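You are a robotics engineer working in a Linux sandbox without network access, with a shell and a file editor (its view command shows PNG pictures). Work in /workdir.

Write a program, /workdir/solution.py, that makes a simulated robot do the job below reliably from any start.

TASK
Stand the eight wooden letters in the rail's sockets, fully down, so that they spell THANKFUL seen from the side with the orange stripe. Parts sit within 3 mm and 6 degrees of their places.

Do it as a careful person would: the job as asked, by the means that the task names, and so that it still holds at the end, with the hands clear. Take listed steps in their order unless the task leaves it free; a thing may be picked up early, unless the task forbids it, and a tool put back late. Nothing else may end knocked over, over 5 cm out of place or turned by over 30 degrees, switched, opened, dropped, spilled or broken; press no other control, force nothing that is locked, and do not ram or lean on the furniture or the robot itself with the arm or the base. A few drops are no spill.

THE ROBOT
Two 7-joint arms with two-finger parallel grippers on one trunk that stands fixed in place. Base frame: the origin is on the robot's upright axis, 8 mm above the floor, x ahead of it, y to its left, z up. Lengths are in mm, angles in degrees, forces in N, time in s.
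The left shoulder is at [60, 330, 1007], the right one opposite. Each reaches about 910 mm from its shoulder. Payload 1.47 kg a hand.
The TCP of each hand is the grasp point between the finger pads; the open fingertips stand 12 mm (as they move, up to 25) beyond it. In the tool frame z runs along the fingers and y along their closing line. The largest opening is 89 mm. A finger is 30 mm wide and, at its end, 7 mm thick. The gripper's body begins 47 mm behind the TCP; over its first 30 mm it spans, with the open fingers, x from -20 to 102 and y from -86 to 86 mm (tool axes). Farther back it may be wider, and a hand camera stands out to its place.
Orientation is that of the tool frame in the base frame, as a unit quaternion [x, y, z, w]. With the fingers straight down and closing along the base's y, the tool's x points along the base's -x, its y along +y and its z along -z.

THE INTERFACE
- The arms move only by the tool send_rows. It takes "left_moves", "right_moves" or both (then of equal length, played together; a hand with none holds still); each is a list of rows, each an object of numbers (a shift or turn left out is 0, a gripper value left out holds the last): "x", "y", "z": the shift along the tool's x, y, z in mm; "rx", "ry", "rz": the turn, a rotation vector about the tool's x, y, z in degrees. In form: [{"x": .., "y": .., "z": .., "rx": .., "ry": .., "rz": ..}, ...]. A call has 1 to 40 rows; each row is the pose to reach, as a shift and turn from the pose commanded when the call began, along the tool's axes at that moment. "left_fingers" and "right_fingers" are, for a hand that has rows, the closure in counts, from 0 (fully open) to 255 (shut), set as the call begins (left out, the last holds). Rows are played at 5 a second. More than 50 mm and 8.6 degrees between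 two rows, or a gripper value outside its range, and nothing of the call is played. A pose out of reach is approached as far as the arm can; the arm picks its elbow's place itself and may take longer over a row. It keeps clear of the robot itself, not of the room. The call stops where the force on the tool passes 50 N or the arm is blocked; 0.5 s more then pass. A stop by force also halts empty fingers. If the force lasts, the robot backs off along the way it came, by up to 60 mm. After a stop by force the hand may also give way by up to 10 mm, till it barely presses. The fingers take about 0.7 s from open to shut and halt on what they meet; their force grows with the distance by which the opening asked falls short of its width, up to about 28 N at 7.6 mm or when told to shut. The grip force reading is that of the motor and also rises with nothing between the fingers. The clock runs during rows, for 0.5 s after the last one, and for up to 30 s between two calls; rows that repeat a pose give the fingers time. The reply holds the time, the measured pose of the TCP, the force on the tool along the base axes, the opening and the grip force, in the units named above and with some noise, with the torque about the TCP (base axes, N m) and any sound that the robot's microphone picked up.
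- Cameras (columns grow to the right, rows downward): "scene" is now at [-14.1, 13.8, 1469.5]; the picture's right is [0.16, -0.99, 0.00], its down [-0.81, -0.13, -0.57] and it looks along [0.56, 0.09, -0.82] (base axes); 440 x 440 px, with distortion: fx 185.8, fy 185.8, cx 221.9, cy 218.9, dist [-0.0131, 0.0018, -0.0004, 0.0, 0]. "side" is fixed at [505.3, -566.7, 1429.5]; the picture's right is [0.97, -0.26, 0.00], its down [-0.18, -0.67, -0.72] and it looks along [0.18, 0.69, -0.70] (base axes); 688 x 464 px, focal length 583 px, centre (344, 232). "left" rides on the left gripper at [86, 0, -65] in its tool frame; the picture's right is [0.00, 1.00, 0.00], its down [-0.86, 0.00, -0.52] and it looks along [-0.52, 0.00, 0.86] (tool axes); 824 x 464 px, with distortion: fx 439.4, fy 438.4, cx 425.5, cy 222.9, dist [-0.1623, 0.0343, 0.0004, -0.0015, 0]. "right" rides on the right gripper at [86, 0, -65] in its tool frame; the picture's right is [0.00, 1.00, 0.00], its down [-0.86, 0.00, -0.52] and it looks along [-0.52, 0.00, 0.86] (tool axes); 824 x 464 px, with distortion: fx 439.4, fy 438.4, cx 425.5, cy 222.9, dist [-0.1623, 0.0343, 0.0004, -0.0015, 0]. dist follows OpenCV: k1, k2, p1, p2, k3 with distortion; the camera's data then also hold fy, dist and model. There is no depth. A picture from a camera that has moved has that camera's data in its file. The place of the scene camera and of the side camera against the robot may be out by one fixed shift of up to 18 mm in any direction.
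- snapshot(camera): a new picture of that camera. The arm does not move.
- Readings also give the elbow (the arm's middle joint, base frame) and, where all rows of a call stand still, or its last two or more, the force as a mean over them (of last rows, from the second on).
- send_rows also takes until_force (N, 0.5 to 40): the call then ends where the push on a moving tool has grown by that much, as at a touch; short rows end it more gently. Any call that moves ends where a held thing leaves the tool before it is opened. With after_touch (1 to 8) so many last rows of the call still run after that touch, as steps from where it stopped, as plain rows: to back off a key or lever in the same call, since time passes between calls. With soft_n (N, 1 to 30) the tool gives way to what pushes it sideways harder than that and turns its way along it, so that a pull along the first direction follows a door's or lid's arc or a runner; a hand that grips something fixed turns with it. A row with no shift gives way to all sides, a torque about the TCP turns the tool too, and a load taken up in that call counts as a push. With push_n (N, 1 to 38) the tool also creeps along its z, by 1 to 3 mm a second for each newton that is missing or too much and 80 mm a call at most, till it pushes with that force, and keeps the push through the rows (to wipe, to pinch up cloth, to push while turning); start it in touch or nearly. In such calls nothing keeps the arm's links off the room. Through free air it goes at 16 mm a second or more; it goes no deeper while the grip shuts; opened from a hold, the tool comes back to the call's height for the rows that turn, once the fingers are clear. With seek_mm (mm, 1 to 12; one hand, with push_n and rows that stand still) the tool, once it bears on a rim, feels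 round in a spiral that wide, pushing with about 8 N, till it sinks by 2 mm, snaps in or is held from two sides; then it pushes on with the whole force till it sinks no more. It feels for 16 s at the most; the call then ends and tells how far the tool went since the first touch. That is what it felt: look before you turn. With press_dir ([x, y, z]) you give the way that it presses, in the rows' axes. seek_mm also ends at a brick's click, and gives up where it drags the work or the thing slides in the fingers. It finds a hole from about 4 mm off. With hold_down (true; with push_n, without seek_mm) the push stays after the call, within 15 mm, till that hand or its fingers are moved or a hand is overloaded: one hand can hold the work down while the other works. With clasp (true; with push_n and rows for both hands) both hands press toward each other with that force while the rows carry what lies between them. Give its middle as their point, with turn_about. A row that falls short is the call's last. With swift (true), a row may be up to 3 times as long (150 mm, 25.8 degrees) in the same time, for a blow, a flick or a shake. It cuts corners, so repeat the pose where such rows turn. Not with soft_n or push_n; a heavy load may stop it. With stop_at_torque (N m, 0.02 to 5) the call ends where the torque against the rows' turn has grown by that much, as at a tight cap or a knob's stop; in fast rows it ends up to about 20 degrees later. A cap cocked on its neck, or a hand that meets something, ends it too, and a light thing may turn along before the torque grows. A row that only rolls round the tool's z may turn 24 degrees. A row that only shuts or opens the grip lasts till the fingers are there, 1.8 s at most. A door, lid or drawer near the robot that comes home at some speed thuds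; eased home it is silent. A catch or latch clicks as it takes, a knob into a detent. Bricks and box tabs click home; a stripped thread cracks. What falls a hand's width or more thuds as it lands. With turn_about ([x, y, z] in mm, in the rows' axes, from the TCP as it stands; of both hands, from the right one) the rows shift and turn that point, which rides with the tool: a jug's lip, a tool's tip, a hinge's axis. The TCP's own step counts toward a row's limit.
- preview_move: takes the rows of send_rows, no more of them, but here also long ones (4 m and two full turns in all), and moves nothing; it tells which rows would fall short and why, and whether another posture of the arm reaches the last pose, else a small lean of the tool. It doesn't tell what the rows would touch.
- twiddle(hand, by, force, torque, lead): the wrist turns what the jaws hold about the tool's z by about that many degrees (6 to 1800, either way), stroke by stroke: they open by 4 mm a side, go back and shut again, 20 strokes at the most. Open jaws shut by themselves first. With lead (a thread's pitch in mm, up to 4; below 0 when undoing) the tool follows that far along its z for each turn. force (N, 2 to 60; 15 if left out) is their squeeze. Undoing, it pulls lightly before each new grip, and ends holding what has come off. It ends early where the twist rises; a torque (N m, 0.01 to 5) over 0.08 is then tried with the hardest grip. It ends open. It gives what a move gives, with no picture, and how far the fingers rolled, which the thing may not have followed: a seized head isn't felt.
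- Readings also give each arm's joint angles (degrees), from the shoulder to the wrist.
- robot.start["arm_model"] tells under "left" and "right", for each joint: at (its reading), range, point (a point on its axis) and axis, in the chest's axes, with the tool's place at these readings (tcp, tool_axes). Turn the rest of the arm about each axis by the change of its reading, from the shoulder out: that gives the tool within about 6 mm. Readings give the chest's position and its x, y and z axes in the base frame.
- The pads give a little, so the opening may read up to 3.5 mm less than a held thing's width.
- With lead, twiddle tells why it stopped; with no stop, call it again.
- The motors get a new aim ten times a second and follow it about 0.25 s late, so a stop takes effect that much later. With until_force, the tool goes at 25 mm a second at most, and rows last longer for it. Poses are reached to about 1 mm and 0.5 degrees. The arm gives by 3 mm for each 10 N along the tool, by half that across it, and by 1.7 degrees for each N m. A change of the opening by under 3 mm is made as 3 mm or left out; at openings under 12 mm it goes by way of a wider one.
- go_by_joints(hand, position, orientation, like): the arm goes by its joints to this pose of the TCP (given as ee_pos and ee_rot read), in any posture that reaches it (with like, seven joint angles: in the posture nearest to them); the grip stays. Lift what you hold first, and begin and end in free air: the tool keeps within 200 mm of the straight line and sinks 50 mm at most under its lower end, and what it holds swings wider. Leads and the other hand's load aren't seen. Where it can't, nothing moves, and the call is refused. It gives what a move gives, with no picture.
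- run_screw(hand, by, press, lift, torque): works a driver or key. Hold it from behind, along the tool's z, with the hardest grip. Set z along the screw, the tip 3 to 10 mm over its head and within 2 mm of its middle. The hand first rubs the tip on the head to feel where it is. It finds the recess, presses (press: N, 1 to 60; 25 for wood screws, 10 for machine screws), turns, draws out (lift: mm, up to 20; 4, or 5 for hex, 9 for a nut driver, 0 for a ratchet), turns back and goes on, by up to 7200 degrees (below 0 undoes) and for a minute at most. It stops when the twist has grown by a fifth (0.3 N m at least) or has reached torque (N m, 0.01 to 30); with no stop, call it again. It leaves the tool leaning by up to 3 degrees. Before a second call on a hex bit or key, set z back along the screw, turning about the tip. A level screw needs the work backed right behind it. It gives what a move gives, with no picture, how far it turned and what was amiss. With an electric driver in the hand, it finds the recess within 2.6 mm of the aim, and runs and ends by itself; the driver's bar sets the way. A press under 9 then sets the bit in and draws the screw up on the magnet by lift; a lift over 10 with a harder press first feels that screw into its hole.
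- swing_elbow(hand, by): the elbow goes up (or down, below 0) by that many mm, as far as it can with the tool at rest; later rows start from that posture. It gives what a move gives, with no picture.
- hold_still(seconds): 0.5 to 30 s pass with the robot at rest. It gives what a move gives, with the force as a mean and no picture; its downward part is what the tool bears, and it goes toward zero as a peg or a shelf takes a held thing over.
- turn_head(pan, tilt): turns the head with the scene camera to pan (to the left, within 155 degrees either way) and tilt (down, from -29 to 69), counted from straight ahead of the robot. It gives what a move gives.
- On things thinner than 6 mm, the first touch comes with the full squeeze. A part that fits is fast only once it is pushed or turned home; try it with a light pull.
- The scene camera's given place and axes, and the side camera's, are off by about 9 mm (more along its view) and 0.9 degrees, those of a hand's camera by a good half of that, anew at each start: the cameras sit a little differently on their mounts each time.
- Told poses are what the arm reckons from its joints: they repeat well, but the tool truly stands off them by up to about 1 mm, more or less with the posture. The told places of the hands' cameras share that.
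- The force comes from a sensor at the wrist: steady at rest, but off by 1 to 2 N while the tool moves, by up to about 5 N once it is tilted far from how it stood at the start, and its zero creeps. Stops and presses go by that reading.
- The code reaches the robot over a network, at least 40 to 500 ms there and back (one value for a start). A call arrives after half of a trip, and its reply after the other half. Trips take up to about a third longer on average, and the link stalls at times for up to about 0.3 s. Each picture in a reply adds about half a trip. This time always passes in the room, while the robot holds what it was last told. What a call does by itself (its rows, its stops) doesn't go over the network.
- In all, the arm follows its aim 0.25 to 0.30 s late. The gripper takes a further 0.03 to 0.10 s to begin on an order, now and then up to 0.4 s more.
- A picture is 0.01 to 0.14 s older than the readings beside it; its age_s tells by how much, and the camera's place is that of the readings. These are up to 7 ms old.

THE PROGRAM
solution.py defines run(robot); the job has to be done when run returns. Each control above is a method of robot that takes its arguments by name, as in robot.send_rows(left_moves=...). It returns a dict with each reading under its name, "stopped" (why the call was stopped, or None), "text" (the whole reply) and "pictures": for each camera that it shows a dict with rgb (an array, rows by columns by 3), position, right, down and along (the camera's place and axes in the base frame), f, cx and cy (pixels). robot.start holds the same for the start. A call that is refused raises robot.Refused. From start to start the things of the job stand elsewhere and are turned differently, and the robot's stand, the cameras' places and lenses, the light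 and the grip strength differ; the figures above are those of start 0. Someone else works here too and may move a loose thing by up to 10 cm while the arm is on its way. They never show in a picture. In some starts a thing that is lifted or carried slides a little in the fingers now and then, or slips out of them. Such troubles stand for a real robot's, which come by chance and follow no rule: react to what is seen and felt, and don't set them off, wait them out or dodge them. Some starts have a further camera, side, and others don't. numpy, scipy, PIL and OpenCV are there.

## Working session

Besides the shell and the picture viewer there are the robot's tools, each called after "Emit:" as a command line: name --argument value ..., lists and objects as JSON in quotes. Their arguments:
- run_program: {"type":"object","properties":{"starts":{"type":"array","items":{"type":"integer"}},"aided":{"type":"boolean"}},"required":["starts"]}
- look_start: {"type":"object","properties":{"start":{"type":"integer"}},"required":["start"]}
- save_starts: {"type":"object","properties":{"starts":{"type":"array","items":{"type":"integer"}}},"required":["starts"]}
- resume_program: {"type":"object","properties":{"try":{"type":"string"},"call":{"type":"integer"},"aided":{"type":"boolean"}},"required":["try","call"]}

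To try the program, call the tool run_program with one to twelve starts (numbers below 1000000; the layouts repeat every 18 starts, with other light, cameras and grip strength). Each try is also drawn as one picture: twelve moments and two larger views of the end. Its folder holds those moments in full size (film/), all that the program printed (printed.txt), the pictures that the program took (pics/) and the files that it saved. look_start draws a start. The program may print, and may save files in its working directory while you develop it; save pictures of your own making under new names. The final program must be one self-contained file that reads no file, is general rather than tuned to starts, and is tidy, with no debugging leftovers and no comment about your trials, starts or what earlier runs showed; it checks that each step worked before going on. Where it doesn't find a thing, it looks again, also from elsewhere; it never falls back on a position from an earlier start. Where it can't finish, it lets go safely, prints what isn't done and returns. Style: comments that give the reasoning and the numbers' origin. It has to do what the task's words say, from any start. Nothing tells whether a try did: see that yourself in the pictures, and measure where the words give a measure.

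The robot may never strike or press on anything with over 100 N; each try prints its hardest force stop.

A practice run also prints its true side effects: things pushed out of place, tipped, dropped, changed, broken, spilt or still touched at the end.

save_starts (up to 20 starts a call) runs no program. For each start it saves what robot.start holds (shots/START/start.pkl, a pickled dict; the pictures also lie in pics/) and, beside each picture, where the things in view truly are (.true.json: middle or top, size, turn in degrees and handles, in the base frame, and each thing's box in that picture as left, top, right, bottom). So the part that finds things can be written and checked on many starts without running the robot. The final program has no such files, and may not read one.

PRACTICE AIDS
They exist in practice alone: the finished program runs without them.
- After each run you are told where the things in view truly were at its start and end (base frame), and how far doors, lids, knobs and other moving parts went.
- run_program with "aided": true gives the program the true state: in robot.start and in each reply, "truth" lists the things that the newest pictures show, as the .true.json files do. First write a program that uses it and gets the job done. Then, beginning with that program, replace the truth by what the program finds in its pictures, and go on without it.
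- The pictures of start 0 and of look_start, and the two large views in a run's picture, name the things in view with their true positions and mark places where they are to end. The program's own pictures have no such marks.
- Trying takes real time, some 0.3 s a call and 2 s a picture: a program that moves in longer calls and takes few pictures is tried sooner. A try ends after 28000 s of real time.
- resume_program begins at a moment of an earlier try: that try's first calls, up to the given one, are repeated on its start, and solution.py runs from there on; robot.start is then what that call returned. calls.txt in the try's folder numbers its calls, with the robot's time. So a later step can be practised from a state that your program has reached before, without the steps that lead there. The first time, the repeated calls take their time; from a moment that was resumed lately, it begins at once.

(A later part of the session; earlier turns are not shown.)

```bash
cd /workdir && cat src/20_vision.py
```

```text
# ---------------------------------------------------------------- pictures and edge fitting

class Camera:
    """A hand's camera: where it is told to sit on the tool, and the correction to that."""

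    def __init__(self, tool, picture):
        self.told = inverse(tool) @ told_camera_pose(picture)
        self.correction = np.eye(4)
        self.table_colour = np.full(3, 160.0)


def told_camera_pose(picture):
    axes = np.array([picture["right"], picture["down"], picture["along"]], float).T
    return pose(Rotation.from_matrix(axes).as_matrix(), picture["position"])


class View:
    """One picture of a hand's camera."""

    def __init__(self, picture, camera, opening):
        self.camera, self.told, self.opening = camera, told_camera_pose(picture), opening
        self.tool = self.told @ inverse(camera.told)
        self.focal = np.array([picture["f"], picture.get("fy", picture["f"])])
        self.centre = np.array([picture["cx"], picture["cy"]])
        self.lens = np.array(picture.get("dist", np.zeros(5)), float)
        self.rgb = cv2.GaussianBlur(np.asarray(picture["rgb"], np.float32), (0, 0), 0.7)
        # Pixels that show the room: neither the picture's border nor the hand's own fingers.
        self.inside = np.pad(np.ones(np.subtract(self.rgb.shape[:2], 8), np.uint8), 4)
        self.clear = self.inside.copy()
        for low, high in finger_boxes(opening):
            corners = lattice(np.subtract(low, (1, 0.6, 1)), np.add(high, (1, 0.6, 1)), 12)
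            pixels = self.project(apply(self.tool, corners))
            pixels = pixels[np.abs(pixels).max(1) < 5000]
            if len(pixels) > 2:
                cv2.fillConvexPoly(self.clear, cv2.convexHull(np.int32(pixels)), 0)

    @property
    def T(self):
        return self.told @ self.camera.correction

    @property
    def eye(self):
        return self.T[:3, 3]

    def project(self, points):
        local = apply(inverse(self.T), points)
        depth = np.maximum(local[..., 2], 1e-3)
        x, y = local[..., 0] / depth, local[..., 1] / depth
        k1, k2, p1, p2, k3 = self.lens
        r2 = x * x + y * y
        radial = 1 + r2 * (k1 + r2 * (k2 + r2 * k3))
        bent = np.stack([x * radial + 2 * p1 * x * y + p2 * (r2 + 2 * x * x),
                         y * radial + 2 * p2 * x * y + p1 * (r2 + 2 * y * y)], -1)
        # The lens model holds within the field of view only (60 degrees off the axis).
        return np.where(r2[..., None] < 3, bent * self.focal + self.centre, -9999.0)

    def sample(self, pixels, image=None):
        image = self.rgb if image is None else image
        flat = np.asarray(pixels, np.float32).reshape(-1, 2)
        # remap takes maps of under 32767 columns, so fold the list into rows.
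        folded = np.pad(flat, ((0, 256 - len(flat) % 256), (0, 0))).reshape(-1, 256, 2)
        values = cv2.remap(image, folded, None, cv2.INTER_LINEAR)
        channels = image.shape[2:]
        return values.reshape(-1, *channels)[:len(flat)].reshape(*pixels.shape[:-1], *channels)

    def shows(self, points, bodies=()):
        """Which points are in the picture and hidden by none of the bodies."""
        pixels = self.project(points)
        between_pads = np.abs(apply(inverse(self.tool), points)[..., 1]) < self.opening / 2 + 2
        seen = np.where(between_pads, self.sample(pixels, self.inside), self.sample(pixels, self.clear)) > 0
        for body in bodies:
            seen[seen] = ~body.shape.hides(body.to_own(points[seen]), body.to_own(self.eye))
        return seen

    def visible_edges(self, body, others=()):
        """Indices of the body's edge points that should show here."""
        shape = body.shape
        sight = unit(body.to_own(self.eye) - shape.points)
        facing = np.einsum("nfk,nk->nf", shape.normals, sight)
        # A face seen at a grazing angle is a sliver; only its outer edge can be told.
        sliver = (facing.min(1) > 0) & (facing.min(1) < 0.07)
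        end_on = np.abs((shape.tangents * sight).sum(1)) > 0.985
        index = np.flatnonzero((facing.max(1) > 0) & ~sliver & ~end_on)
        for other in others:        # a foot flush in its socket leaves no edge
            index = index[other.distance(body.to_base(shape.points[index])) > 1.5]
        lifted = shape.points[index] + 0.4 * shape.normals[index].sum(1)
        return index[self.shows(body.to_base(lifted), [body, *others])]

    def edge_pixels(self, body, index):
        """Where these edge points fall, their normals there, and pixels per mm along them."""
        points = body.shape.points[index]
        pixels = self.project(body.to_base(points))
        along = self.project(body.to_base(points + body.shape.tangents[index])) - pixels
        return pixels, unit(along[:, ::-1] * (1, -1)), norm(along)

    def visible_spots(self, body, spots, others=()):
        """Those spots on the body's faces that show here, and how squarely each is seen."""
        facing = (unit(body.to_own(self.eye) - spots[:, 0]) * spots[:, 1]).sum(1)
        spots, facing = spots[facing > 0.2], facing[facing > 0.2]
        points = body.to_base(spots[:, 0] + 0.4 * spots[:, 1])
        seen = self.shows(points, [body, *others])
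        return points[seen], facing[seen]


class Matches:
    """For each visible edge point of a body, the colour step found nearest across the edge."""

    def __init__(self, view, body, radius, others=()):
        self.view = view
        self.index = view.visible_edges(body, others)
        pixels, self.across, stretch = view.edge_pixels(body, self.index)
        offsets = np.arange(-radius - 1, radius + 1.1, 0.5)
        line = pixels[:, None] + offsets[:, None] * self.across[:, None]
        along = (self.across[:, ::-1] * (1, -1))[:, None]
        profile = sum(view.sample(line + k * along) for k in (-1.5, 0, 1.5)) / 3
        slope = norm(profile[:, 2:] - profile[:, :-2])
        before, here, after = slope[:, :-2], slope[:, 1:-1], slope[:, 2:]
        offsets = offsets[2:-2]
        peaks = np.sqrt(here) * ((here >= before) & (here > after))
        best = np.arange(len(pixels)), (peaks * np.exp(-(offsets / radius) ** 2)).argmax(1)
        bend = np.minimum(before[best] - 2 * here[best] + after[best], -1e-6)
        self.offset = offsets[best[1]] + np.clip((before - after)[best] / (4 * bend), -0.25, 0.25)
        self.found = pixels + self.offset[:, None] * self.across
        # Grain makes steps of up to 4 grey levels a pixel; from 12 on a step is surely real.
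        self.strength = np.clip((peaks[best] ** 2 - 4) / 8, 0, 1)
        # Points that crowd together in the picture repeat each other.
        self.weight = np.minimum(stretch / 1.5, 1)

    def agreement(self):
        """How much of the outline is found where it should be, and how much was looked for."""
        return (self.weight * self.strength * np.exp(-(self.offset / 1.6) ** 2)).sum(), self.weight.sum()

    def equations(self, body, pivot, tolerance):
        """Weighted residuals in pixels, and their slopes for a twist of the body about the
        pivot, for a twist of the camera on its mount, and for the body's size."""
        view, points = self.view, body.to_base(body.shape.points[self.index])
        pixels = view.project(points)
        residual = ((self.found - pixels) * self.across).sum(1)
        weight = np.sqrt(self.weight * self.strength) / (1 + (residual / tolerance) ** 2)
        slope = np.stack([((view.project(points + 0.1 * axis) - pixels) * self.across).sum(1)
                          for axis in (X, Y, Z)], 1) * 10 * weight[:, None]
        R = view.T[:3, :3]
        return (residual * weight,
                np.c_[slope, np.radians(np.cross(points - pivot, slope))],
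                -np.c_[slope @ R, np.radians(np.cross(points - view.eye, slope)) @ R],
                (slope * (points - body.T[:3, 3])).sum(1) / body.scale)


# How far a fit may move a body: spreads along x, y, z in mm, then about them in degrees.
ON_TABLE = (10, 10, 0.1, 0.01, 0.01, 10)
LEVEL = (10, 10, 1, 0.05, 0.05, 5)
ANYHOW = (5, 5, 5, 8, 8, 8)
# How many pixels from each edge a fit looks, round by round.
NEAR, WIDE = (4, 3, 2), (12, 8, 5, 3, 2)
SCORE = operator.itemgetter(0)      # of a (score, body) pair


def fit(body, views, spread, radii=(6, 4, 3, 2), others=(), frame=None):
    """Move the body till its edges lie on those in the pictures. The spread counts in the
    given frame, else in base axes at the body's centre."""
    frame = shift(body.centre) if frame is None else frame
    pivot, axes = frame[:3, 3], np.kron(np.eye(2), frame[:3, :3])
    stiffness = axes @ np.diag(1 / np.square(spread, dtype=float)) @ axes.T
    start, total = body.T, np.zeros(6)
    for radius in radii:
        matches = [Matches(view, body, radius, others) for view in views]
        for tolerance in (radius, radius * 0.7, radius * 0.5):
            A, b = stiffness.copy(), -stiffness @ total
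            for match in matches:
                residual, slope, _, _ = match.equations(body, pivot + total[:3], tolerance)
                A += slope.T @ slope
                b += slope.T @ residual
            total += np.linalg.solve(A, b)
            body = body.at(twisted(start, total, pivot))
    return body


def edge_score(body, views, others=()):
    """The share of the body's outline that the pictures bear out; little in view counts less."""
    found, sought = np.sum([Matches(v, body, 3, others).agreement() for v in views] + [(0, 8)], 0)
    return found / sought


# ---------------------------------------------------------------- finding the rail

def rail_lookalikes(view, top, low, high, yaws, scales):
    """Rough poses for the rail, best first, by matching its look from above (orange stripe,
    brown top, dark sockets, on a bluish table) with the picture laid flat at a given height."""
    cell, half = 3.0, 78
    margin = cell * half
    xs, ys = (np.arange(a - margin, b + margin + cell, cell) for a, b in zip(low, high))
    plane = np.stack(np.meshgrid(xs, ys, [top], indexing="ij"), -1)[:, :, 0]
    pixels = view.project(plane)
    rgb, seen = view.sample(pixels), np.float32(view.sample(pixels, view.clear))
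    warmth = (rgb[..., 0] - rgb[..., 2]) * seen
    local = cv2.GaussianBlur(warmth, (0, 0), 4) / (cv2.GaussianBlur(seen, (0, 0), 4) + 1e-3)
    warmth = np.clip(warmth - local, -40, 60) * seen
    offsets = lattice((-margin, -margin, 0), (margin, margin, 0), cell).reshape(2 * half + 1, -1, 3)
    variants, scores = list(itertools.product(yaws, scales)), []
    for yaw, scale in variants:
        own = offsets @ turn(yaw * Z) / scale + (RAIL[2] - 1) * Z
        wood = SHAPES["rail"].contains(own)
        stripe = wood & (own[..., 1] < STRIPE[3])
        look = np.float32(1.0 * SHAPES["rail"].contains(own * (1, 1, 0)) + wood + 2.0 * stripe)
        look = cv2.GaussianBlur(look, (0, 0), 0.8) - cv2.GaussianBlur(look, (0, 0), 4)
        scores.append(cv2.matchTemplate(warmth, look / np.linalg.norm(look), cv2.TM_CCORR))
    which, scores = np.argmax(scores, 0), np.max(scores, 0)
    places = plane[half:-half, half:-half]
    while scores.max() > 0:
        best = np.unravel_index(scores.argmax(), scores.shape)
        yaw, scale = variants[which[best]]
        rail = Body("rail", pose(turn(yaw * Z), places[best] - RAIL[2] * scale * Z), scale)
        yield rail
        scores[(np.abs(rail.to_own(places)) < (150, 15, np.inf)).all(-1)] = 0


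def rail_in_view(view, rough=None):
    """The rail as one picture shows it, near a rough pose or anywhere in reach; None if it
    doesn't. One picture can't tell size from distance, so any likely height will do."""
    if rough:
        place, yaw = rough.T[:2, 3], heading_of(rough.T[:3, 0])
        starts = rail_lookalikes(view, rough.to_base(RAIL[2] * Z)[2], place - 24, place + 24,
                                 yaw + np.arange(-3, 3.1, 1.5), rough.scale * np.arange(0.91, 1.1, 0.03))
    else:
        starts = rail_lookalikes(view, 760, (450, -550), (950, 550), range(0, 360, 3), (0.9, 0.97, 1.04, 1.11))
    spread = (10, 10, 15, 0.5, 0.7, 3)
    for rail in itertools.islice(starts, 1 if rough else 10):
        rail = fit(rail, [view], spread, (8, 6, 4, 3, 2))
        # The sockets repeat, so a fit may sit one of them off.
        fits = [fit(rail.at(rail.T @ shift(k * PITCH * rail.scale * X)), [view], spread) for k in (-1, 0, 1)]
        rail = max(fits, key=lambda rail: edge_score(rail, [view]))
        if edge_score(rail, [view]) > 0.6:
            return rail
    return None


def rail_again(old, views, letters):
    """The rail, once its size and height are known, even if it has been shifted; or None."""
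    def rated(rail):
        rail = fit(rail, views, ON_TABLE, WIDE, letters)
        riders = [letter.at(rail.T @ inverse(old.T) @ letter.T) for letter in letters]
        return edge_score(rail, views, riders), rail

    fits = [rated(old)]
    if fits[0][0] < 0.78:
        place, yaws = old.T[:2, 3], heading_of(old.T[:3, 0]) + np.arange(-45, 46, 2.5)
        for view in views:
            starts = rail_lookalikes(view, old.to_base(RAIL[2] * Z)[2], place - 150, place + 150, yaws, [old.scale])
            fits += map(rated, itertools.islice(starts, 2))
        best = max(fits, key=SCORE)[1]
        fits += [rated(best.at(best.T @ shift(x * X))) for x in range(-100, 101, 10)]
    score, rail = max(fits, key=SCORE)
    trace('rail again', fits[0][0], score, rail.T[:3, 3], heading_of(rail.T[:3, 0]))  #DEV
    return rail if score > 0.55 else None


def calibrate(sightings):
    """Fit the rail's pose, the kit's size and both cameras' mounts to all the sightings
    {view: rail} together. The arm's own travel between the pictures is the yardstick."""
    views = list(sightings)
    matches = [Matches(view, sightings[view], 2) for view in views]
    cameras = list(dict.fromkeys(view.camera for view in views))
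    rail = Body("rail", pose(turn(heading_of(sightings[views[0]].T[:3, 0]) * Z), sightings[views[0]].T[:3, 3]), 1.0)
    # Unknowns: the rail (level on the table), its size, then each mount (stated to be off by
    # some 5 mm and half a degree). Each picture's pose also has the arm's own small error.
    spread = np.r_[50, 50, 50, 1e-3, 1e-3, 20, 0.2, np.tile([6, 6, 8, 0.7, 0.7, 0.7], len(cameras))]
    arm_error = np.diag(1 / np.square([0.15, 0.15, 0.15, 0.025, 0.025, 0.025]))
    for step, tolerance in enumerate((100, 100, 10, 4, 3, 2, 2, 2)):
        if step in (4, 6):
            matches = [Matches(view, rail, tolerance + 1) for view in views]
        A = np.diag(1 / spread ** 2)
        b = -A @ np.concatenate([np.zeros(7)] + [np.r_[c.correction[:3, 3], rotvec(c.correction)]
                                                 for c in cameras])
        for match in matches:
            residual, by_pose, by_mount, by_size = match.equations(rail, rail.T[:3, 3], tolerance)
            slope = np.zeros((len(residual), len(spread)))
            first = 7 + 6 * cameras.index(match.view.camera)
            slope[:, :6], slope[:, 6], slope[:, first:first + 6] = by_pose, by_size, by_mount
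            link = slope.T @ by_mount
            absorbed = link @ np.linalg.inv(by_mount.T @ by_mount + arm_error)
            A += slope.T @ slope - absorbed @ link.T
            b += slope.T @ residual - absorbed @ by_mount.T @ residual
        change = np.linalg.solve(A, b)
        rail = Body("rail", twisted(rail.T, change[:6], rail.T[:3, 3]), rail.scale + change[6])
        for camera, twist in zip(cameras, change[7:].reshape(-1, 6)):
            camera.correction = camera.correction @ pose(turn(twist[3:]), twist[:3])
    return rail
```

```bash
cd /workdir && cat src/30_letters.py src/40_desk.py
```

```text
# ---------------------------------------------------------------- finding the letters

# Mean and spread of (log red/green, log green/blue, log brightness), each against the table
# in the same picture, which cancels the camera's exposure and colour cast.
COLOURS = {
    "T": ((0.70, 0.85, -0.55), (0.16, 0.35, 0.45)),
    "H": ((0.14, 0.25, 0.05), (0.06, 0.10, 0.40)),
    "A": ((-0.15, 0.66, -0.75), (0.10, 0.18, 0.50)),
    "N": ((1.13, 0.22, -0.90), (0.22, 0.25, 0.45)),
    "K": ((0.33, 1.30, -0.55), (0.10, 0.35, 0.45)),
    "F": ((0.12, 0.11, 0.15), (0.05, 0.07, 0.30)),
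    "U": ((-0.57, 0.06, -0.75), (0.17, 0.12, 0.45)),
    "L": ((0.11, 0.06, -0.45), (0.04, 0.06, 0.40)),
    "wood": ((0.32, 0.20, -1.00), (0.12, 0.13, 0.50)),
    "table": ((-0.01, -0.01, -0.10), (0.04, 0.06, 0.35)),
}
GLYPH_MIDDLE = np.array([0, 0, (FOOT + HEIGHT) / 2])
# The faces that a letter can rest on: sole, back, front, either flank, head.
RESTS = [turn(v) for v in (0 * X, -90 * X, 90 * X, 90 * Y, -90 * Y, 180 * X)]
SURE = 0.5              # in letter_score, true poses get 0.65 to 0.9 and other things under 0.45


class Palette:
    """How much each pixel of a view looks like each paint, like bare wood or like the table."""

    def __init__(self, view, table_points):
        samples = view.sample(view.project(table_points[view.shows(table_points)]))
        if len(samples) >= 30:
            # Whatever stands on the table is nearly always redder than it.
            redness = (samples[:, 0] + 12) / (samples[:, 1] + 12)
            view.camera.table_colour = np.median(samples[redness <= np.quantile(redness, 0.8)], 0)
        light = np.log(cv2.GaussianBlur(view.rgb, (0, 0), 1) + 12) - np.log(view.camera.table_colour + 12)
        self.features = np.float32(light @ [[1, 0, 1 / 3], [-1, 1, 1 / 3], [0, -1, 1 / 3]])
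        self.rivals = {name: self.density(name) for name in ("table", "wood")}
        self.maps = {}

    def density(self, name):
        mean, spread = np.float32(COLOURS[name])
        return (1 + np.square((self.features - mean) / spread).sum(-1) / 8) ** -5

    def __getitem__(self, name):
        if name not in self.maps:
            own = self.density(name)
            rivals = sum(density for other, density in self.rivals.items() if other != name)
            self.maps[name] = own / (own + 0.7 * rivals + 0.025)
        return self.maps[name]


def letter_score(letter, views, others=(), by_colour=1.0):
    """0 to 1: edges where the letter's should be, and its paint and wood between them."""
    shares = []
    for name, spots in ((letter.name, letter.shape.paint), ("wood", letter.shape.wood)):
        values = [view.sample(view.project(view.visible_spots(letter, spots, others)[0]),
                              view.palette[name]) for view in views]
        shares.append(min(1, np.concatenate(values + [[0.5] * 3]).mean() / 0.55))
    return edge_score(letter, views, others) * (shares[0] * (0.5 + 0.5 * shares[1])) ** by_colour


def paint_spots(name, views, desk, others):
    """Places over the table where the views agree on this letter's paint, likeliest first."""
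    space, points = desk.space, desk.space[desk.search_area]
    doubt, voters = 0.5, 0.01
    for view in views:
        pixels = view.project(points)
        seen = view.sample(pixels, view.clear)
        # Another thing may hide the paint, but bare table seen through a point rules it out.
        doubt += seen * (1 - view.sample(pixels, view.palette[name])
                         + 3 * view.sample(pixels, view.palette["table"]) ** 4)
        voters += 1.0 * seen
    for body in others:
        own = body.to_own(points)
        doubt[((own > body.shape.low - 3) & (own < body.shape.high + 3)).all(-1)] = np.inf
    votes = np.zeros(space.shape[:-1])
    votes[desk.search_area] = np.exp(-3 * doubt / voters)
    votes = ndimage.gaussian_filter(votes, (1.5, 1.5, 1), mode="constant")
    votes /= 1 + (norm(space - desk.T[:3, 3]) / 400) ** 8      # other kits lie farther out
    while votes.max() > 0.002:
        place = space[np.unravel_index(votes.argmax(), votes.shape)]
        yield place
        # Whatever larger thing has this colour here shouldn't use up the next turns too.
        votes *= np.clip((norm(space - place) - 30) / 50, 0, 1)


def best_views(views, place, others, count):
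    """The nearest views that show most of what is around this place."""
    around = place + lattice((-25, -25, -8), (25, 25, 16), 25)
    worth = [view.shows(around, others).mean() ** 2 / norm(view.eye - place) for view in views]
    return [views[i] for i in np.argsort(worth)[::-1][:count] if worth[i] > 0]


def guesses(starts, shifts, views, others):
    """For each starting pose, the shift at which it covers most of its colours; best first."""
    place = starts[0].to_base(GLYPH_MIDDLE)
    slides = [(view.project(place + shifts) - view.project(place))[:, None] for view in views]
    rated = []
    for letter in starts:
        gain = np.zeros(len(shifts))
        for view, slide in zip(views, slides):
            for name, spots in ((letter.name, letter.shape.paint[::3]), ("wood", letter.shape.wood)):
                points, facing = view.visible_spots(letter, spots, others)
                gain += (view.sample(view.project(points) + slide, view.palette[name]) - 0.35) @ facing
        rated.append((gain.max(), letter.at(shift(shifts[gain.argmax()]) @ letter.T)))
    return [letter for _, letter in sorted(rated, key=lambda pair: -pair[0])]


def resting(name, R, place, level, scale):
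    """The letter turned by R, its painted part over the place, its lowest point at that level."""
    letter = Body(name, pose(R, place - R @ GLYPH_MIDDLE * scale), scale)
    return letter.at(shift((level - letter.corners[:, 2].min()) * Z) @ letter.T)


def letter_at(name, place, views, rail, others, leaning=False):
    """The best pose for this letter near a place, and its score. It is tried squarely at rest
    on the table or the rail, or else leaning in any way."""
    views = best_views(views, place, others, 4)
    others = [body for body in others if body is rail or norm(body.centre - place) < 150]
    yaws = np.arange(0, 180 if name in SYMMETRIC else 360, 15)
    if leaning:
        turns = Rotation.random(40 * len(yaws), random_state=0).as_matrix()
        starts = [Body(name, pose(R, place - R @ GLYPH_MIDDLE * rail.scale), rail.scale) for R in turns]
        shifts = lattice((-12, -12, -12), (12, 12, 12), 4)
    else:
        levels = [0] + [RAIL[2]] * bool((np.abs(rail.to_own(place)) < rail.shape.high + 25)[:2].all())
        rests = [(R, level) for R in RESTS for level in levels]
        rests += [(np.eye(3), RAIL[2] - SOCKET[2])] * (len(levels) - 1)
        starts = [resting(name, turn(yaw * Z) @ R, place, rail.to_base(level * Z)[2], rail.scale)
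                  for R, level in rests
                  for yaw in (yaws if abs(R[2, 2]) > 0.5 else np.arange(0, 360, 15))]
        shifts = lattice((-24, -24, 0), (24, 24, 0), 3)
    spread = ANYHOW if leaning else ON_TABLE
    fits = [fit(letter, views, spread, others=others)
            for letter in guesses(starts, shifts, views[:3], others)[:16 if leaning else 8]]
    return refitted(max(fits, key=lambda letter: letter_score(letter, views, others)), views, others)


def refitted(letter, views, others, by_colour=1.0):
    """The score and the refined pose of a letter that should be about where it is said to be."""
    views = best_views(views, letter.centre, others, 4)
    spread = LEVEL if np.abs(letter.T[2, :3]).max() > 0.999 else ANYHOW
    rated = []
    # Colours barely tell a letter's back from its front, so the other way round is tried too.
    for yaw, radii in itertools.product((0,) if letter.name in SYMMETRIC else (0, 180), (NEAR, WIDE)):
        fitted = fit(letter.at(letter.T @ pose(turn(yaw * Z))), views, spread, radii, others)
        rated.append((letter_score(fitted, views, others, by_colour) - 0.05 * bool(yaw), fitted))
    best = max(rated, key=SCORE); trace('  refit', letter.name, np.array([r[0] for r in rated]), best[1].centre, best[1].centre - letter.centre, apart(best[1].T, letter.T)[1])  #DEV
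    return max(rated, key=SCORE)

# ---------------------------------------------------------------- a map of the table

class Desk:
    """The table from above: where it is bare, and how high the other things on it reach.
    Its frame lies under the rail as first seen, with y pointing away from the robot."""
    CELL = 2.0
    LOW, HIGH = np.array([-520.0, -360.0]), np.array([560.0, 280.0])

    def __init__(self, rail):
        self.T = rail.T @ pose(turn((0 if rail.T[0, 1] > 0 else 180) * Z))
        self.level = rail.T[2, 3]
        self.front = apply(self.T, lattice((-260, -170, 0), (300, -40, 0), 8))
        self.size = tuple(np.int32((self.HIGH - self.LOW) / self.CELL) + 1)
        self.local = lattice((*self.LOW, 0), (*self.HIGH, 0), self.CELL).reshape(*self.size, 3)
        self.points = apply(self.T, self.local)
        self.bare = np.zeros(self.size, bool)
        self.on_table = np.ones(self.size, bool)
        self.clutter = np.zeros(self.size, np.float32)
        self.space = self.points[::3, ::3, None] + np.arange(9, 80, 8)[:, None] * Z
        self.search_area = self.on_table[::3, ::3]

    def distance_to(self, mask):
        return cv2.distanceTransform(np.uint8(~mask), cv2.DIST_L2, 5) * self.CELL

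    def opened(self, mask, radius):
        """The mask without its parts that are too narrow for a disc of this radius."""
        return self.distance_to(self.distance_to(~mask) > radius) <= radius

    def carve(self, views, rail):
        """Wherever a picture shows bare table, nothing stands along that line of sight."""
        blue = {view: cv2.erode(np.uint8(view.palette["table"] > 0.8) * view.clear, np.ones((3, 3)))
                for view in views}
        votes = sum(1.0 * view.sample(view.project(self.points), blue[view]) for view in views)
        voters = sum(view.shows(self.points, [rail]) for view in views)
        labels, _ = ndimage.label(self.opened(votes > 0.34 * voters, 5))
        sizes = np.bincount(labels[labels > 0], minlength=2)
        self.bare = (labels > 0) & (sizes[labels] >= 0.2 * sizes.max())
        self.on_table = self.footprint(np.r_[self.points[self.bare], rail.corners])
        heights = np.arange(0, 61, 6)
        columns = self.points[self.on_table & ~self.bare][:, None] + heights[:, None] * Z
        empty = np.zeros(columns.shape[:-1], bool) | (heights == heights[-1])
        for view in views:
            ray = columns - view.eye
            behind = view.eye + ray * (self.level - view.eye[2]) / ray[..., 2:]
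            empty |= (view.sample(view.project(columns), blue[view]) > 0) & self.read(self.bare, behind)
        top = np.zeros(self.size)
        top[self.on_table & ~self.bare] = heights[empty.argmax(-1)]
        # What is too broad for a letter or a spool is either the floor, or something that may
        # be tall, like the boards that lean back behind the rail: take it as a steep slope.
        from_rail = self.distance_to(self.footprint(rail.corners))
        floor = (self.distance_to(~self.on_table) < 6) & (self.local[..., 1] < 45)
        unknown = ~(self.bare | floor) & (from_rail > 14)
        tall = self.opened(unknown, 50) & unknown
        slope = np.minimum(30 + 2 * self.distance_to(~tall), 300)
        self.clutter = np.float32(np.where(tall, slope, top * unknown))
        self.search_area = (self.on_table & (self.distance_to(tall) > 30) | (from_rail < 1))[::3, ::3]

    def cells(self, points):
        return (apply(inverse(self.T), points)[..., :2] - self.LOW) / self.CELL

    def footprint(self, points):
        hull = cv2.convexHull(np.int32(np.round(self.cells(points)[:, ::-1])))
        return cv2.fillConvexPoly(np.zeros(self.size, np.uint8), hull, 1) > 0

    def account_for(self, letter):
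        """This much of the clutter is a letter, which is followed on its own."""
        near = self.distance_to(self.footprint(letter.corners)) < 14
        self.clutter[near] = 0
        self.bare |= near & self.on_table

    def read(self, grid, points):
        cells = np.clip(np.round(self.cells(points)).astype(int), 0, np.subtract(self.size, 1))
        return grid[cells[..., 0], cells[..., 1]]
```

```bash
cd /workdir && cat src/50_arm.py src/60_plan.py
```

```text
# ---------------------------------------------------------------- the arms

class Mishap(Exception):
    """A step didn't go as planned, so what is known of the table has to be checked."""


def facing(heading, lean):
    """Fingers down, leaning toward the heading, with the camera on that side."""
    return turn(heading * Z) @ turn(-lean * Y) @ np.diag([1.0, -1, -1])


class Arm:
    WRIST_BACK, WRIST_ASIDE = 247.0, 76.0       # from the TCP to the wrist, by the arm model
    LONGEST = 634.0                             # shoulder to wrist; 649 with a straight elbow
    PLAIN_POSTURE = [10, -10, 0, 130, 0, 30, 0]  # elbow up, wrist unrolled: reaches farthest

    def __init__(self, robot, hand):
        self.robot, self.hand, self.side = robot, hand, SIDE[hand]
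        start = robot.start
        self.note(start)
        self.camera = Camera(self.T, start["pictures"][hand])
        self.shoulder = (start["chest position"]
                         + np.dot(start["arm_model"][hand]["point"][0], start["chest axes"]))
        # Both lie high over the floor in front of the table; the berth is out of the other's way.
        self.home = pose(facing(0, 25), self.shoulder + (420, -50 * self.side, 55))
        self.berth = pose(facing(0, 15), self.shoulder + (360, 120 * self.side, 25))

    def note(self, reply):
        """Take over a reply's readings; True if its call ran to the end."""
        self.T = pose(Rotation.from_quat(reply[self.hand + "_ee_rot"]).as_matrix(),
                      reply[self.hand + "_ee_pos"])
        self.opening = reply[self.hand + "_gripper_width"]
        self.joints = reply[self.hand + "_joint angles"]
        trace('   ', self.hand[0], reply['time'], self.T[:3, 3], self.opening, reply[self.hand + '_ft_force'], np.int32(self.joints), reply['stopped'] or '')  #DEV
        return not reply["stopped"]

    def wrist(self, T):
        return T[..., :3, 3] - self.WRIST_BACK * T[..., :3, 2] - self.shoulder

    def roll(self, T):
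        """The arm's heading, and how far from it the camera's side is turned, the lean undone.
        The last joint can't pass the place where the camera faces the shoulder."""
        x, z = T[..., :3, 0], T[..., :3, 2]
        heading = heading_of(self.wrist(T))
        return heading, (heading_of(x + z * x[..., 2:] / (1 - z[..., 2:])) - heading + 180) % 360 - 180

    def strain(self, T):
        """For any number of tool poses: 0 if easy, toward 1 near a limit, infinite beyond it."""
        wrist, z = self.wrist(T), T[..., :3, 2]
        along = (wrist * z).sum(-1)
        stretch = np.hypot(along, norm(wrist - along[..., None] * z) - self.WRIST_ASIDE)
        shares = np.stack([np.maximum(stretch - 560, 0) / (self.LONGEST - 560),
                           np.maximum(400 - stretch, 0) / 170, np.abs(self.roll(T)[1]) / 140])
        return np.where(shares.max(0) > 1, np.inf, 0.4 * (shares ** 4).sum(0))

    def glide(self, start, goal, pace):
        """Poses from start to goal, at most pace mm apart, rolling the way the wrist can."""
        spins = [sum(self.roll(T)) for T in (start, goal)]
        leans = [unit(np.cross(T[:3, 2], Z)) * np.degrees(np.arccos(min(1, -T[2, 2])))
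                 for T in (start, goal)]
        angle = abs(spins[1] - spins[0]) + norm(leans[1] - leans[0])
        count = int(max(apart(start, goal)[0] / pace, angle / min(pace, 8))) + 1
        steps = [np.linspace(*ends, count + 1)[1:] for ends in (leans, spins, (start[:3, 3], goal[:3, 3]))]
        return [pose(turn(lean) @ facing(spin, 0), place) for lean, spin, place in zip(*steps)]

    def rows(self, path):
        rows, last = [], np.zeros(3)
        for T in inverse(self.T) @ np.array(path):
            short = rotvec(T)
            last = min(short, short - 360 * unit(short), key=lambda v: norm(v - last))
            rows.append(dict(zip(("x", "y", "z", "rx", "ry", "rz"), np.r_[T[:3, 3], last].tolist())))
        return {self.hand + "_moves": rows}

    def can_follow(self, path):
        thinned = path[::-(len(path) // 40 + 1)][::-1]
        text = self.robot.preview_move(**self.rows(thinned))["text"]
        if "fall short" in text: trace('preview', text)  #DEV
        return "fall short" not in text

    def follow(self, path, opening=None, **options):
        """Play the path, under half a turn a call; False if it was stopped."""
        if opening is not None:
            options[self.hand + "_fingers"] = int(np.clip(round(255 * (1 - opening / FULL_OPENING)), 0, 255))
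        return all(self.note(self.robot.send_rows(**self.rows(path[i:i + 20]), **options))
                   for i in range(0, len(path), 20))

    def move(self, goal, pace=20, opening=None):
        return self.follow(self.glide(self.T, goal, pace) + [goal], opening)

    def feel(self, goal, pace, force=4):
        """Go toward the goal till the push grows by this force; True if it met something.
        The reading is off by up to 2 N on the move, and the rail slides at a few N."""
        return not self.follow(self.glide(self.T, goal, pace) + [goal], until_force=force)

    def home_in(self, goal, point):
        """A move ends up to 1 mm off; repeat it till this point of the tool is plumb over its aim."""
        for _ in range(4):
            if norm((apply(self.T, point) - apply(goal, point))[:2]) > 0.35:
                self.move(goal, 5)

    def set_opening(self, opening):
        """The fingers may begin half a second late, and take 0.7 s for their whole stroke."""
        self.follow([self.T] * 3, opening)

    @property
    def parked(self):
        return apart(self.T, self.berth)[0] < 20

    @property
    def tangled(self):
        """Rows can wind the upper arm or the wrist into postures that reach less far."""
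        return abs(self.joints[2]) > 70 or abs(self.joints[4]) > 100 or self.joints[5] < -30

    def untangle(self):
        arrived = self.note(self.robot.go_by_joints(
            hand=self.hand, position=self.home[:3, 3].tolist(), like=self.PLAIN_POSTURE,
            orientation=Rotation.from_matrix(self.home[:3, :3]).as_quat().tolist()))
        if not arrived:
            raise Mishap(f"the {self.hand} arm was stopped on its way home")

    def viewpoint(self, target, heading, lean, distance):
        """The tool pose that aims the camera at the target, leaning more where reach needs it."""
        for lean in range(lean, 76, 3):
            R = facing(heading, lean)
            T = pose(R, target - R @ (CAMERA_PLACE + distance * CAMERA_AXIS))
            if self.strain(T) < 0.3 or norm(self.wrist(T)) < self.LONGEST:
                return T
        return None

    def look(self):
        picture = self.robot.snapshot(camera=self.hand)["pictures"][self.hand]
        keep(self, picture)  #DEV
        return View(picture, self.camera, self.opening)


# ---------------------------------------------------------------- what is where

class Scene:
    """The rail, the letters that have been found, and the map of everything else."""

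    def __init__(self, rail):
        self.rail, self.desk, self.letters = rail, Desk(rail), {}

    def bodies(self, without=None):
        return [self.rail] + [letter for name, letter in self.letters.items() if name != without]

    def take_stock(self, views, expected):
        """Map the table and find the letters, of which some are expected at known poses."""
        for view in views:
            view.palette = Palette(view, self.desk.front)
        self.desk.carve(views, self.rail)
        rated = [refitted(letter, views, [self.rail] + [other for other in expected if other is not letter])
                 for letter in expected]
        self.admit(rated, SURE + 0.2)
        # Each round looks harder for those still missing, and knows better what hides what.
        for count, leaning in ((3, False), (10, False), (4, True)):
            rated += [letter_at(name, place, views, self.rail, self.bodies(), leaning)
                      for name in WORD if name not in self.letters
                      for place in itertools.islice(paint_spots(name, views, self.desk, self.bodies()), count)]
            self.admit(rated, SURE if leaning else SURE + 0.12)
        for letter in self.letters.values():
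            self.desk.account_for(letter)

    def admit(self, rated, least):
        """One pale letter can pass for another, so each place goes to the one that fits best."""
        for score, letter in sorted(rated, key=SCORE, reverse=True):
            if score > least and letter.name not in self.letters and all(
                    norm(letter.centre - other.centre) > 16 for other in self.letters.values()):
                self.letters[letter.name] = letter
                trace('  admit', letter.name, score, letter.centre, rotvec(letter.T))  #DEV

    def seats(self, name):
        """The letter's right poses. The reader looks along the rail's y, so x runs with the word."""
        floor = self.rail.to_base((SOCKET_X[WORD.index(name)], 0, RAIL[2] - SOCKET[2]))
        return [pose(self.rail.T[:3, :3] @ turn(yaw * Z), floor)
                for yaw in ((0, 180) if name in SYMMETRIC else (0,))]

    def nearest_seat(self, letter):
        return min(self.seats(letter.name), key=lambda seat: apart(seat, letter.T)[1])

    def seated(self, name):
        """The socket holds a foot to half a millimetre, so at this depth and about this place
        the letter can only be in it. Of the 3 mm allowed, one is kept for the cameras' error."""
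        if name not in self.letters:
            return False
        error = inverse(self.nearest_seat(self.letters[name])) @ self.letters[name].T
        return error[2, 3] < 2 and norm(error[:3, 3]) < 5 and norm(rotvec(error)) < 6

    def riders(self):
        return [self.letters[name] for name in WORD if self.seated(name)]

    def blocked(self, name):
        """Whether another letter stands in the way down to this one's socket."""
        shaft = lattice(LetterShape.low, LetterShape.high + HEIGHT * Z, 8) * self.rail.scale
        return self.gap(apply(self.seats(name)[0], shaft), self.bodies(name)[1:]) < 2

    def move_rail(self, rail):
        """What sits in the rail goes with it."""
        for letter in self.riders():
            self.letters[letter.name] = letter.at(rail.T @ inverse(self.rail.T) @ self.nearest_seat(letter))
        self.rail = rail

    def gap(self, points, bodies):
        """How near the points come to these bodies or to the other things on the table."""
        heights = self.desk.read(self.desk.clutter, points)
        over_clutter = (points[:, 2] - self.desk.level - heights)[heights > 0].min(initial=np.inf)
        return min([over_clutter] + [body.distance(points).min() for body in bodies])

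    def heights(self, without):
        """The map's heights with the rail and the letters drawn in."""
        heights = self.desk.clutter.copy()
        for body in self.bodies(without):
            cells = self.desk.footprint(body.corners)
            heights[cells] = np.maximum(heights[cells], body.corners[:, 2].max() - self.desk.level)
        return heights

    def free_spots(self, name):
        """Roomy places in front of the rail to set this letter down, each with a cost."""
        desk = self.desk
        room = np.minimum(desk.distance_to(self.heights(name) > 0), desk.distance_to(~desk.on_table) - 10)
        room[(desk.local[..., 1] > 0) | ~desk.bare] = 0
        detour = sum(norm(desk.points - place)
                     for place in (self.letters[name].centre, self.seats(name)[0][:3, 3]))
        # A lying letter reaches 37 mm from its middle, and the fingers need room beside it.
        cost = np.where(room > 30, detour / 1500 + np.square(np.maximum(70 - room, 0) / 45), np.inf)
        for _ in range(10):
            cell = np.unravel_index(cost.argmin(), cost.shape)
            if np.isfinite(cost[cell]):
                yield desk.points[cell], cost[cell]
                cost[norm(desk.points - desk.points[cell]) < 55] = np.inf


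# ---------------------------------------------------------------- grips and plans

# Where a grip can put a letter: on the table, also in a socket with room round it, or in any.
TABLE, FREE_SOCKET, ANY_SOCKET = range(3)
SHALLOW = 10        # how far the pads reach down the flanks in a grip for any socket


class Grip:
    """The tool's pose in a letter's frame, and the width between the pads."""

    def __init__(self, T, width, cost, use):
        self.T, self.width, self.cost, self.use = T, width, cost, use
        self.by_flanks = abs(T[0, 1]) > 0.7
        self.opening = width + 14       # on the way in: ample for an error of 2 mm, yet slim
        self.points = np.r_[hand_points(self.opening), hand_points(width)[len(HAND_POINTS):]]

    def at(self, T):
        return Grip(T, self.width, self.cost, self.use)


def grip_table(scale):
    """Each grip as: the axis that it leans along, its lean, the camera's side (1 up, -1 down),
    where the fingertips end (along that axis, height), its cost and its use.
    Costs express risk; one more pick and place costs 1."""
    top, face = HEIGHT * scale, THICK / 2 * scale
    for lean in (0, 10, 18, 25, 31, 36, 45, 54, 70, 90, 105, 120, 135):
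        sin, cos = np.sin(np.radians(lean)), np.cos(np.radians(lean))
        if lean <= 36:
            # The more the hand leans, the more the camera looks at the letter's head alone.
            blind = (max(lean - 15, 0) / 25) ** 2
            # By the faces is the firmest hold, and its pads pass before and behind the neighbours.
            yield X, lean, 1, (13 * sin, top - 22), blind, ANY_SOCKET
            # Only by the flanks can the hand lean forward to reach a far socket.
            yield Y, lean, 1, (10 * sin, top - 18), 0.1 + blind / 3, FREE_SOCKET
            yield Y, lean, 1, (16 * cos - 7, FOOT * scale + 2 + 16 * sin), 0.2 + blind / 3, FREE_SOCKET
            yield Y, lean, 1, (4, top - SHALLOW + 13 * sin / cos), 0.5 + blind / 3, ANY_SOCKET
        if 0 < lean <= 25:
            yield X, lean, -1, (13 * sin, top - 22), 0.0, TABLE
            yield Y, lean, -1, (10 * sin, top - 18), 0.1, TABLE
        if lean >= 36:
            # For letters that lie: the pad's leading corner stays 3 to 5 mm off the table.
            for camera, height in itertools.product((1, -1), (top - 14, 15)):
                yield X, lean, camera, (2 * face - 4 - 16 * abs(cos), height), 0.1, TABLE
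                yield Y, lean, camera, (face - 3 - 16 * abs(cos), height), 0.15, TABLE


def grips_for(name, scale):
    grips, outline = [], scale * SHAPES[name].points
    for (axis, lean, camera, (offset, height), cost, use), sign in itertools.product(grip_table(scale), (1, -1)):
        R = facing(heading_of(sign * axis), lean) @ np.diag([camera, camera, 1])
        tips = pose(R, sign * offset * axis + height * Z)
        x, y, z = apply(inverse(tips), outline).T
        between = (np.abs(x) < 15) & (z < 0)
        if between.sum() < 12 or z.min() < -62:     # too little to hold, or against the palm
            continue
        low, high = y[between].min(), y[between].max()
        # What bears on a point or a short line, like the A's slopes, may swivel.
        bearing = min((between & (z > -38) & (np.abs(y - end) < 0.3)).sum() for end in (low, high))
        if bearing:
            hidden = high - low < 15                # fingers this close leave nothing to see
            T = tips @ shift((0, (low + high) / 2, -tip_reach(high - low)))
            grips.append(Grip(T, high - low, cost + 0.5 / np.sqrt(bearing) + hidden, use))
    return grips


def crowding(scene, letter, grip, in_socket):
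    """The cost of holding the letter so at its pose: infinite where the hand doesn't fit."""
    points = grip.points
    if in_socket and grip.use == ANY_SOCKET:        # such pads are laid out to spare the neighbours
        points = points[points[:, 2] < -10]
    gap = scene.gap(apply(letter.T @ grip.T, points), scene.bodies(letter.name))
    return np.inf if gap < 1.5 else 0.6 * max(1 - gap / 12, 0) ** 2


def table_poses(scene, name):
    """Where the letter could be set down for a new grip, each with a cost."""
    letter = scene.letters[name]
    rests = RESTS[:1] if letter.T[2, 2] > 0.99 else RESTS[:5]
    for (spot, cost), rest, yaw in itertools.product(scene.free_spots(name), rests, range(0, 360, 15)):
        yield resting(name, turn(yaw * Z) @ rest, spot, scene.desk.level, letter.scale).T, cost


Step = collections.namedtuple("Step", "cost name arm grip goal into_socket")


def plan(scene, name, arms, grips, shunned, most_moves, held=None):
    """The first step of the cheapest chain of picks and places that seats the letter, or None.
    Poses of the letter are linked by the grips that an arm can take at both. If it is held
    already (arm, grip), the chain begins by setting it down on the table."""
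    letter, seats = scene.letters[name], scene.seats(name)
    stops = [(letter.T, 0)] + [(seat, 0) for seat in seats]
    stops += list(table_poses(scene, name)) if most_moves > 1 else []
    poses, tolls = map(np.array, zip(*stops))
    is_seat = (0 < np.arange(len(poses))) & (np.arange(len(poses)) <= len(seats))
    in_socket = is_seat.copy()
    in_socket[0] = not held and letter.T[2, 2] > 0.99 and scene.rail.distance(letter.to_base(2 * Z)) == 0
    grips = grips + [held[1]] if held else grips

    tools = poses[:, None] @ np.array([grip.T for grip in grips])
    upright = -tools[..., 2, 2]
    lowest = np.stack([(tools[:, k, 2, :3] @ grip.points.T).min(1) for k, grip in enumerate(grips)], 1)
    # Beyond a lean of 55 degrees the forearm comes down among the things on the table.
    usable = (upright > 0.57) & (lowest + tools[..., 2, 3] > scene.desk.level + 1)
    usable[is_seat] &= [grip.use != TABLE for grip in grips]
    cost = np.full((*usable.shape, len(arms)), np.inf)
    cost[usable] = np.stack([arm.strain(tools[usable]) + 1.5 * (1 - upright[usable]) ** 2 for arm in arms], 1)
    cost[0] += [[0.5 * shunned[arm, grip] for arm in arms] for grip in grips]
    checked = ~np.isfinite(cost).any(-1)
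    if held:
        cost[0], checked[0] = np.inf, True
        cost[0, -1, arms.index(held[0])] = 0
    fares = 1 + np.array([[grip.cost] for grip in grips])

    # Room is dear to check, so on the table that is done only for the chain that leads.
    doubtful = np.argwhere(~checked[:1 + len(seats)])
    while True:
        for stop, k in doubtful:
            cost[stop, k] += crowding(scene, letter.at(poses[stop]), grips[k], in_socket[stop])
            checked[stop, k] = True
        to_go = [np.where(is_seat, 0, np.inf)]
        onward = []
        for _ in range(most_moves):
            onward.append(fares + (cost + to_go[-1][:, None, None]).min(0))
            to_go.append(np.where(is_seat, 0, tolls + (cost + onward[-1]).min((1, 2))))
        if not np.isfinite(to_go[-1][0]):
            return None
        chain, stop = [], 0
        for moves_left in reversed(range(most_moves)):
            if not is_seat[stop]:
                k, a = np.unravel_index((cost[stop] + onward[moves_left]).argmin(), cost.shape[1:])
                chain.append((stop, k, a, (cost[:, k, a] + to_go[moves_left]).argmin()))
                stop = chain[-1][-1]
        doubtful = {(stop, k) for start, k, _, end in chain for stop in (start, end) if not checked[stop, k]}
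        if not doubtful:
            _, k, a, end = chain[0]
            trace('  plan', name, round(to_go[-1][0], 2), [describe(arms[a], grips[k], poses[s], poses[e]) for s, k, a, e in chain])  #DEV
            return Step(to_go[-1][0], name, arms[a], grips[k], poses[end], is_seat[end])
```

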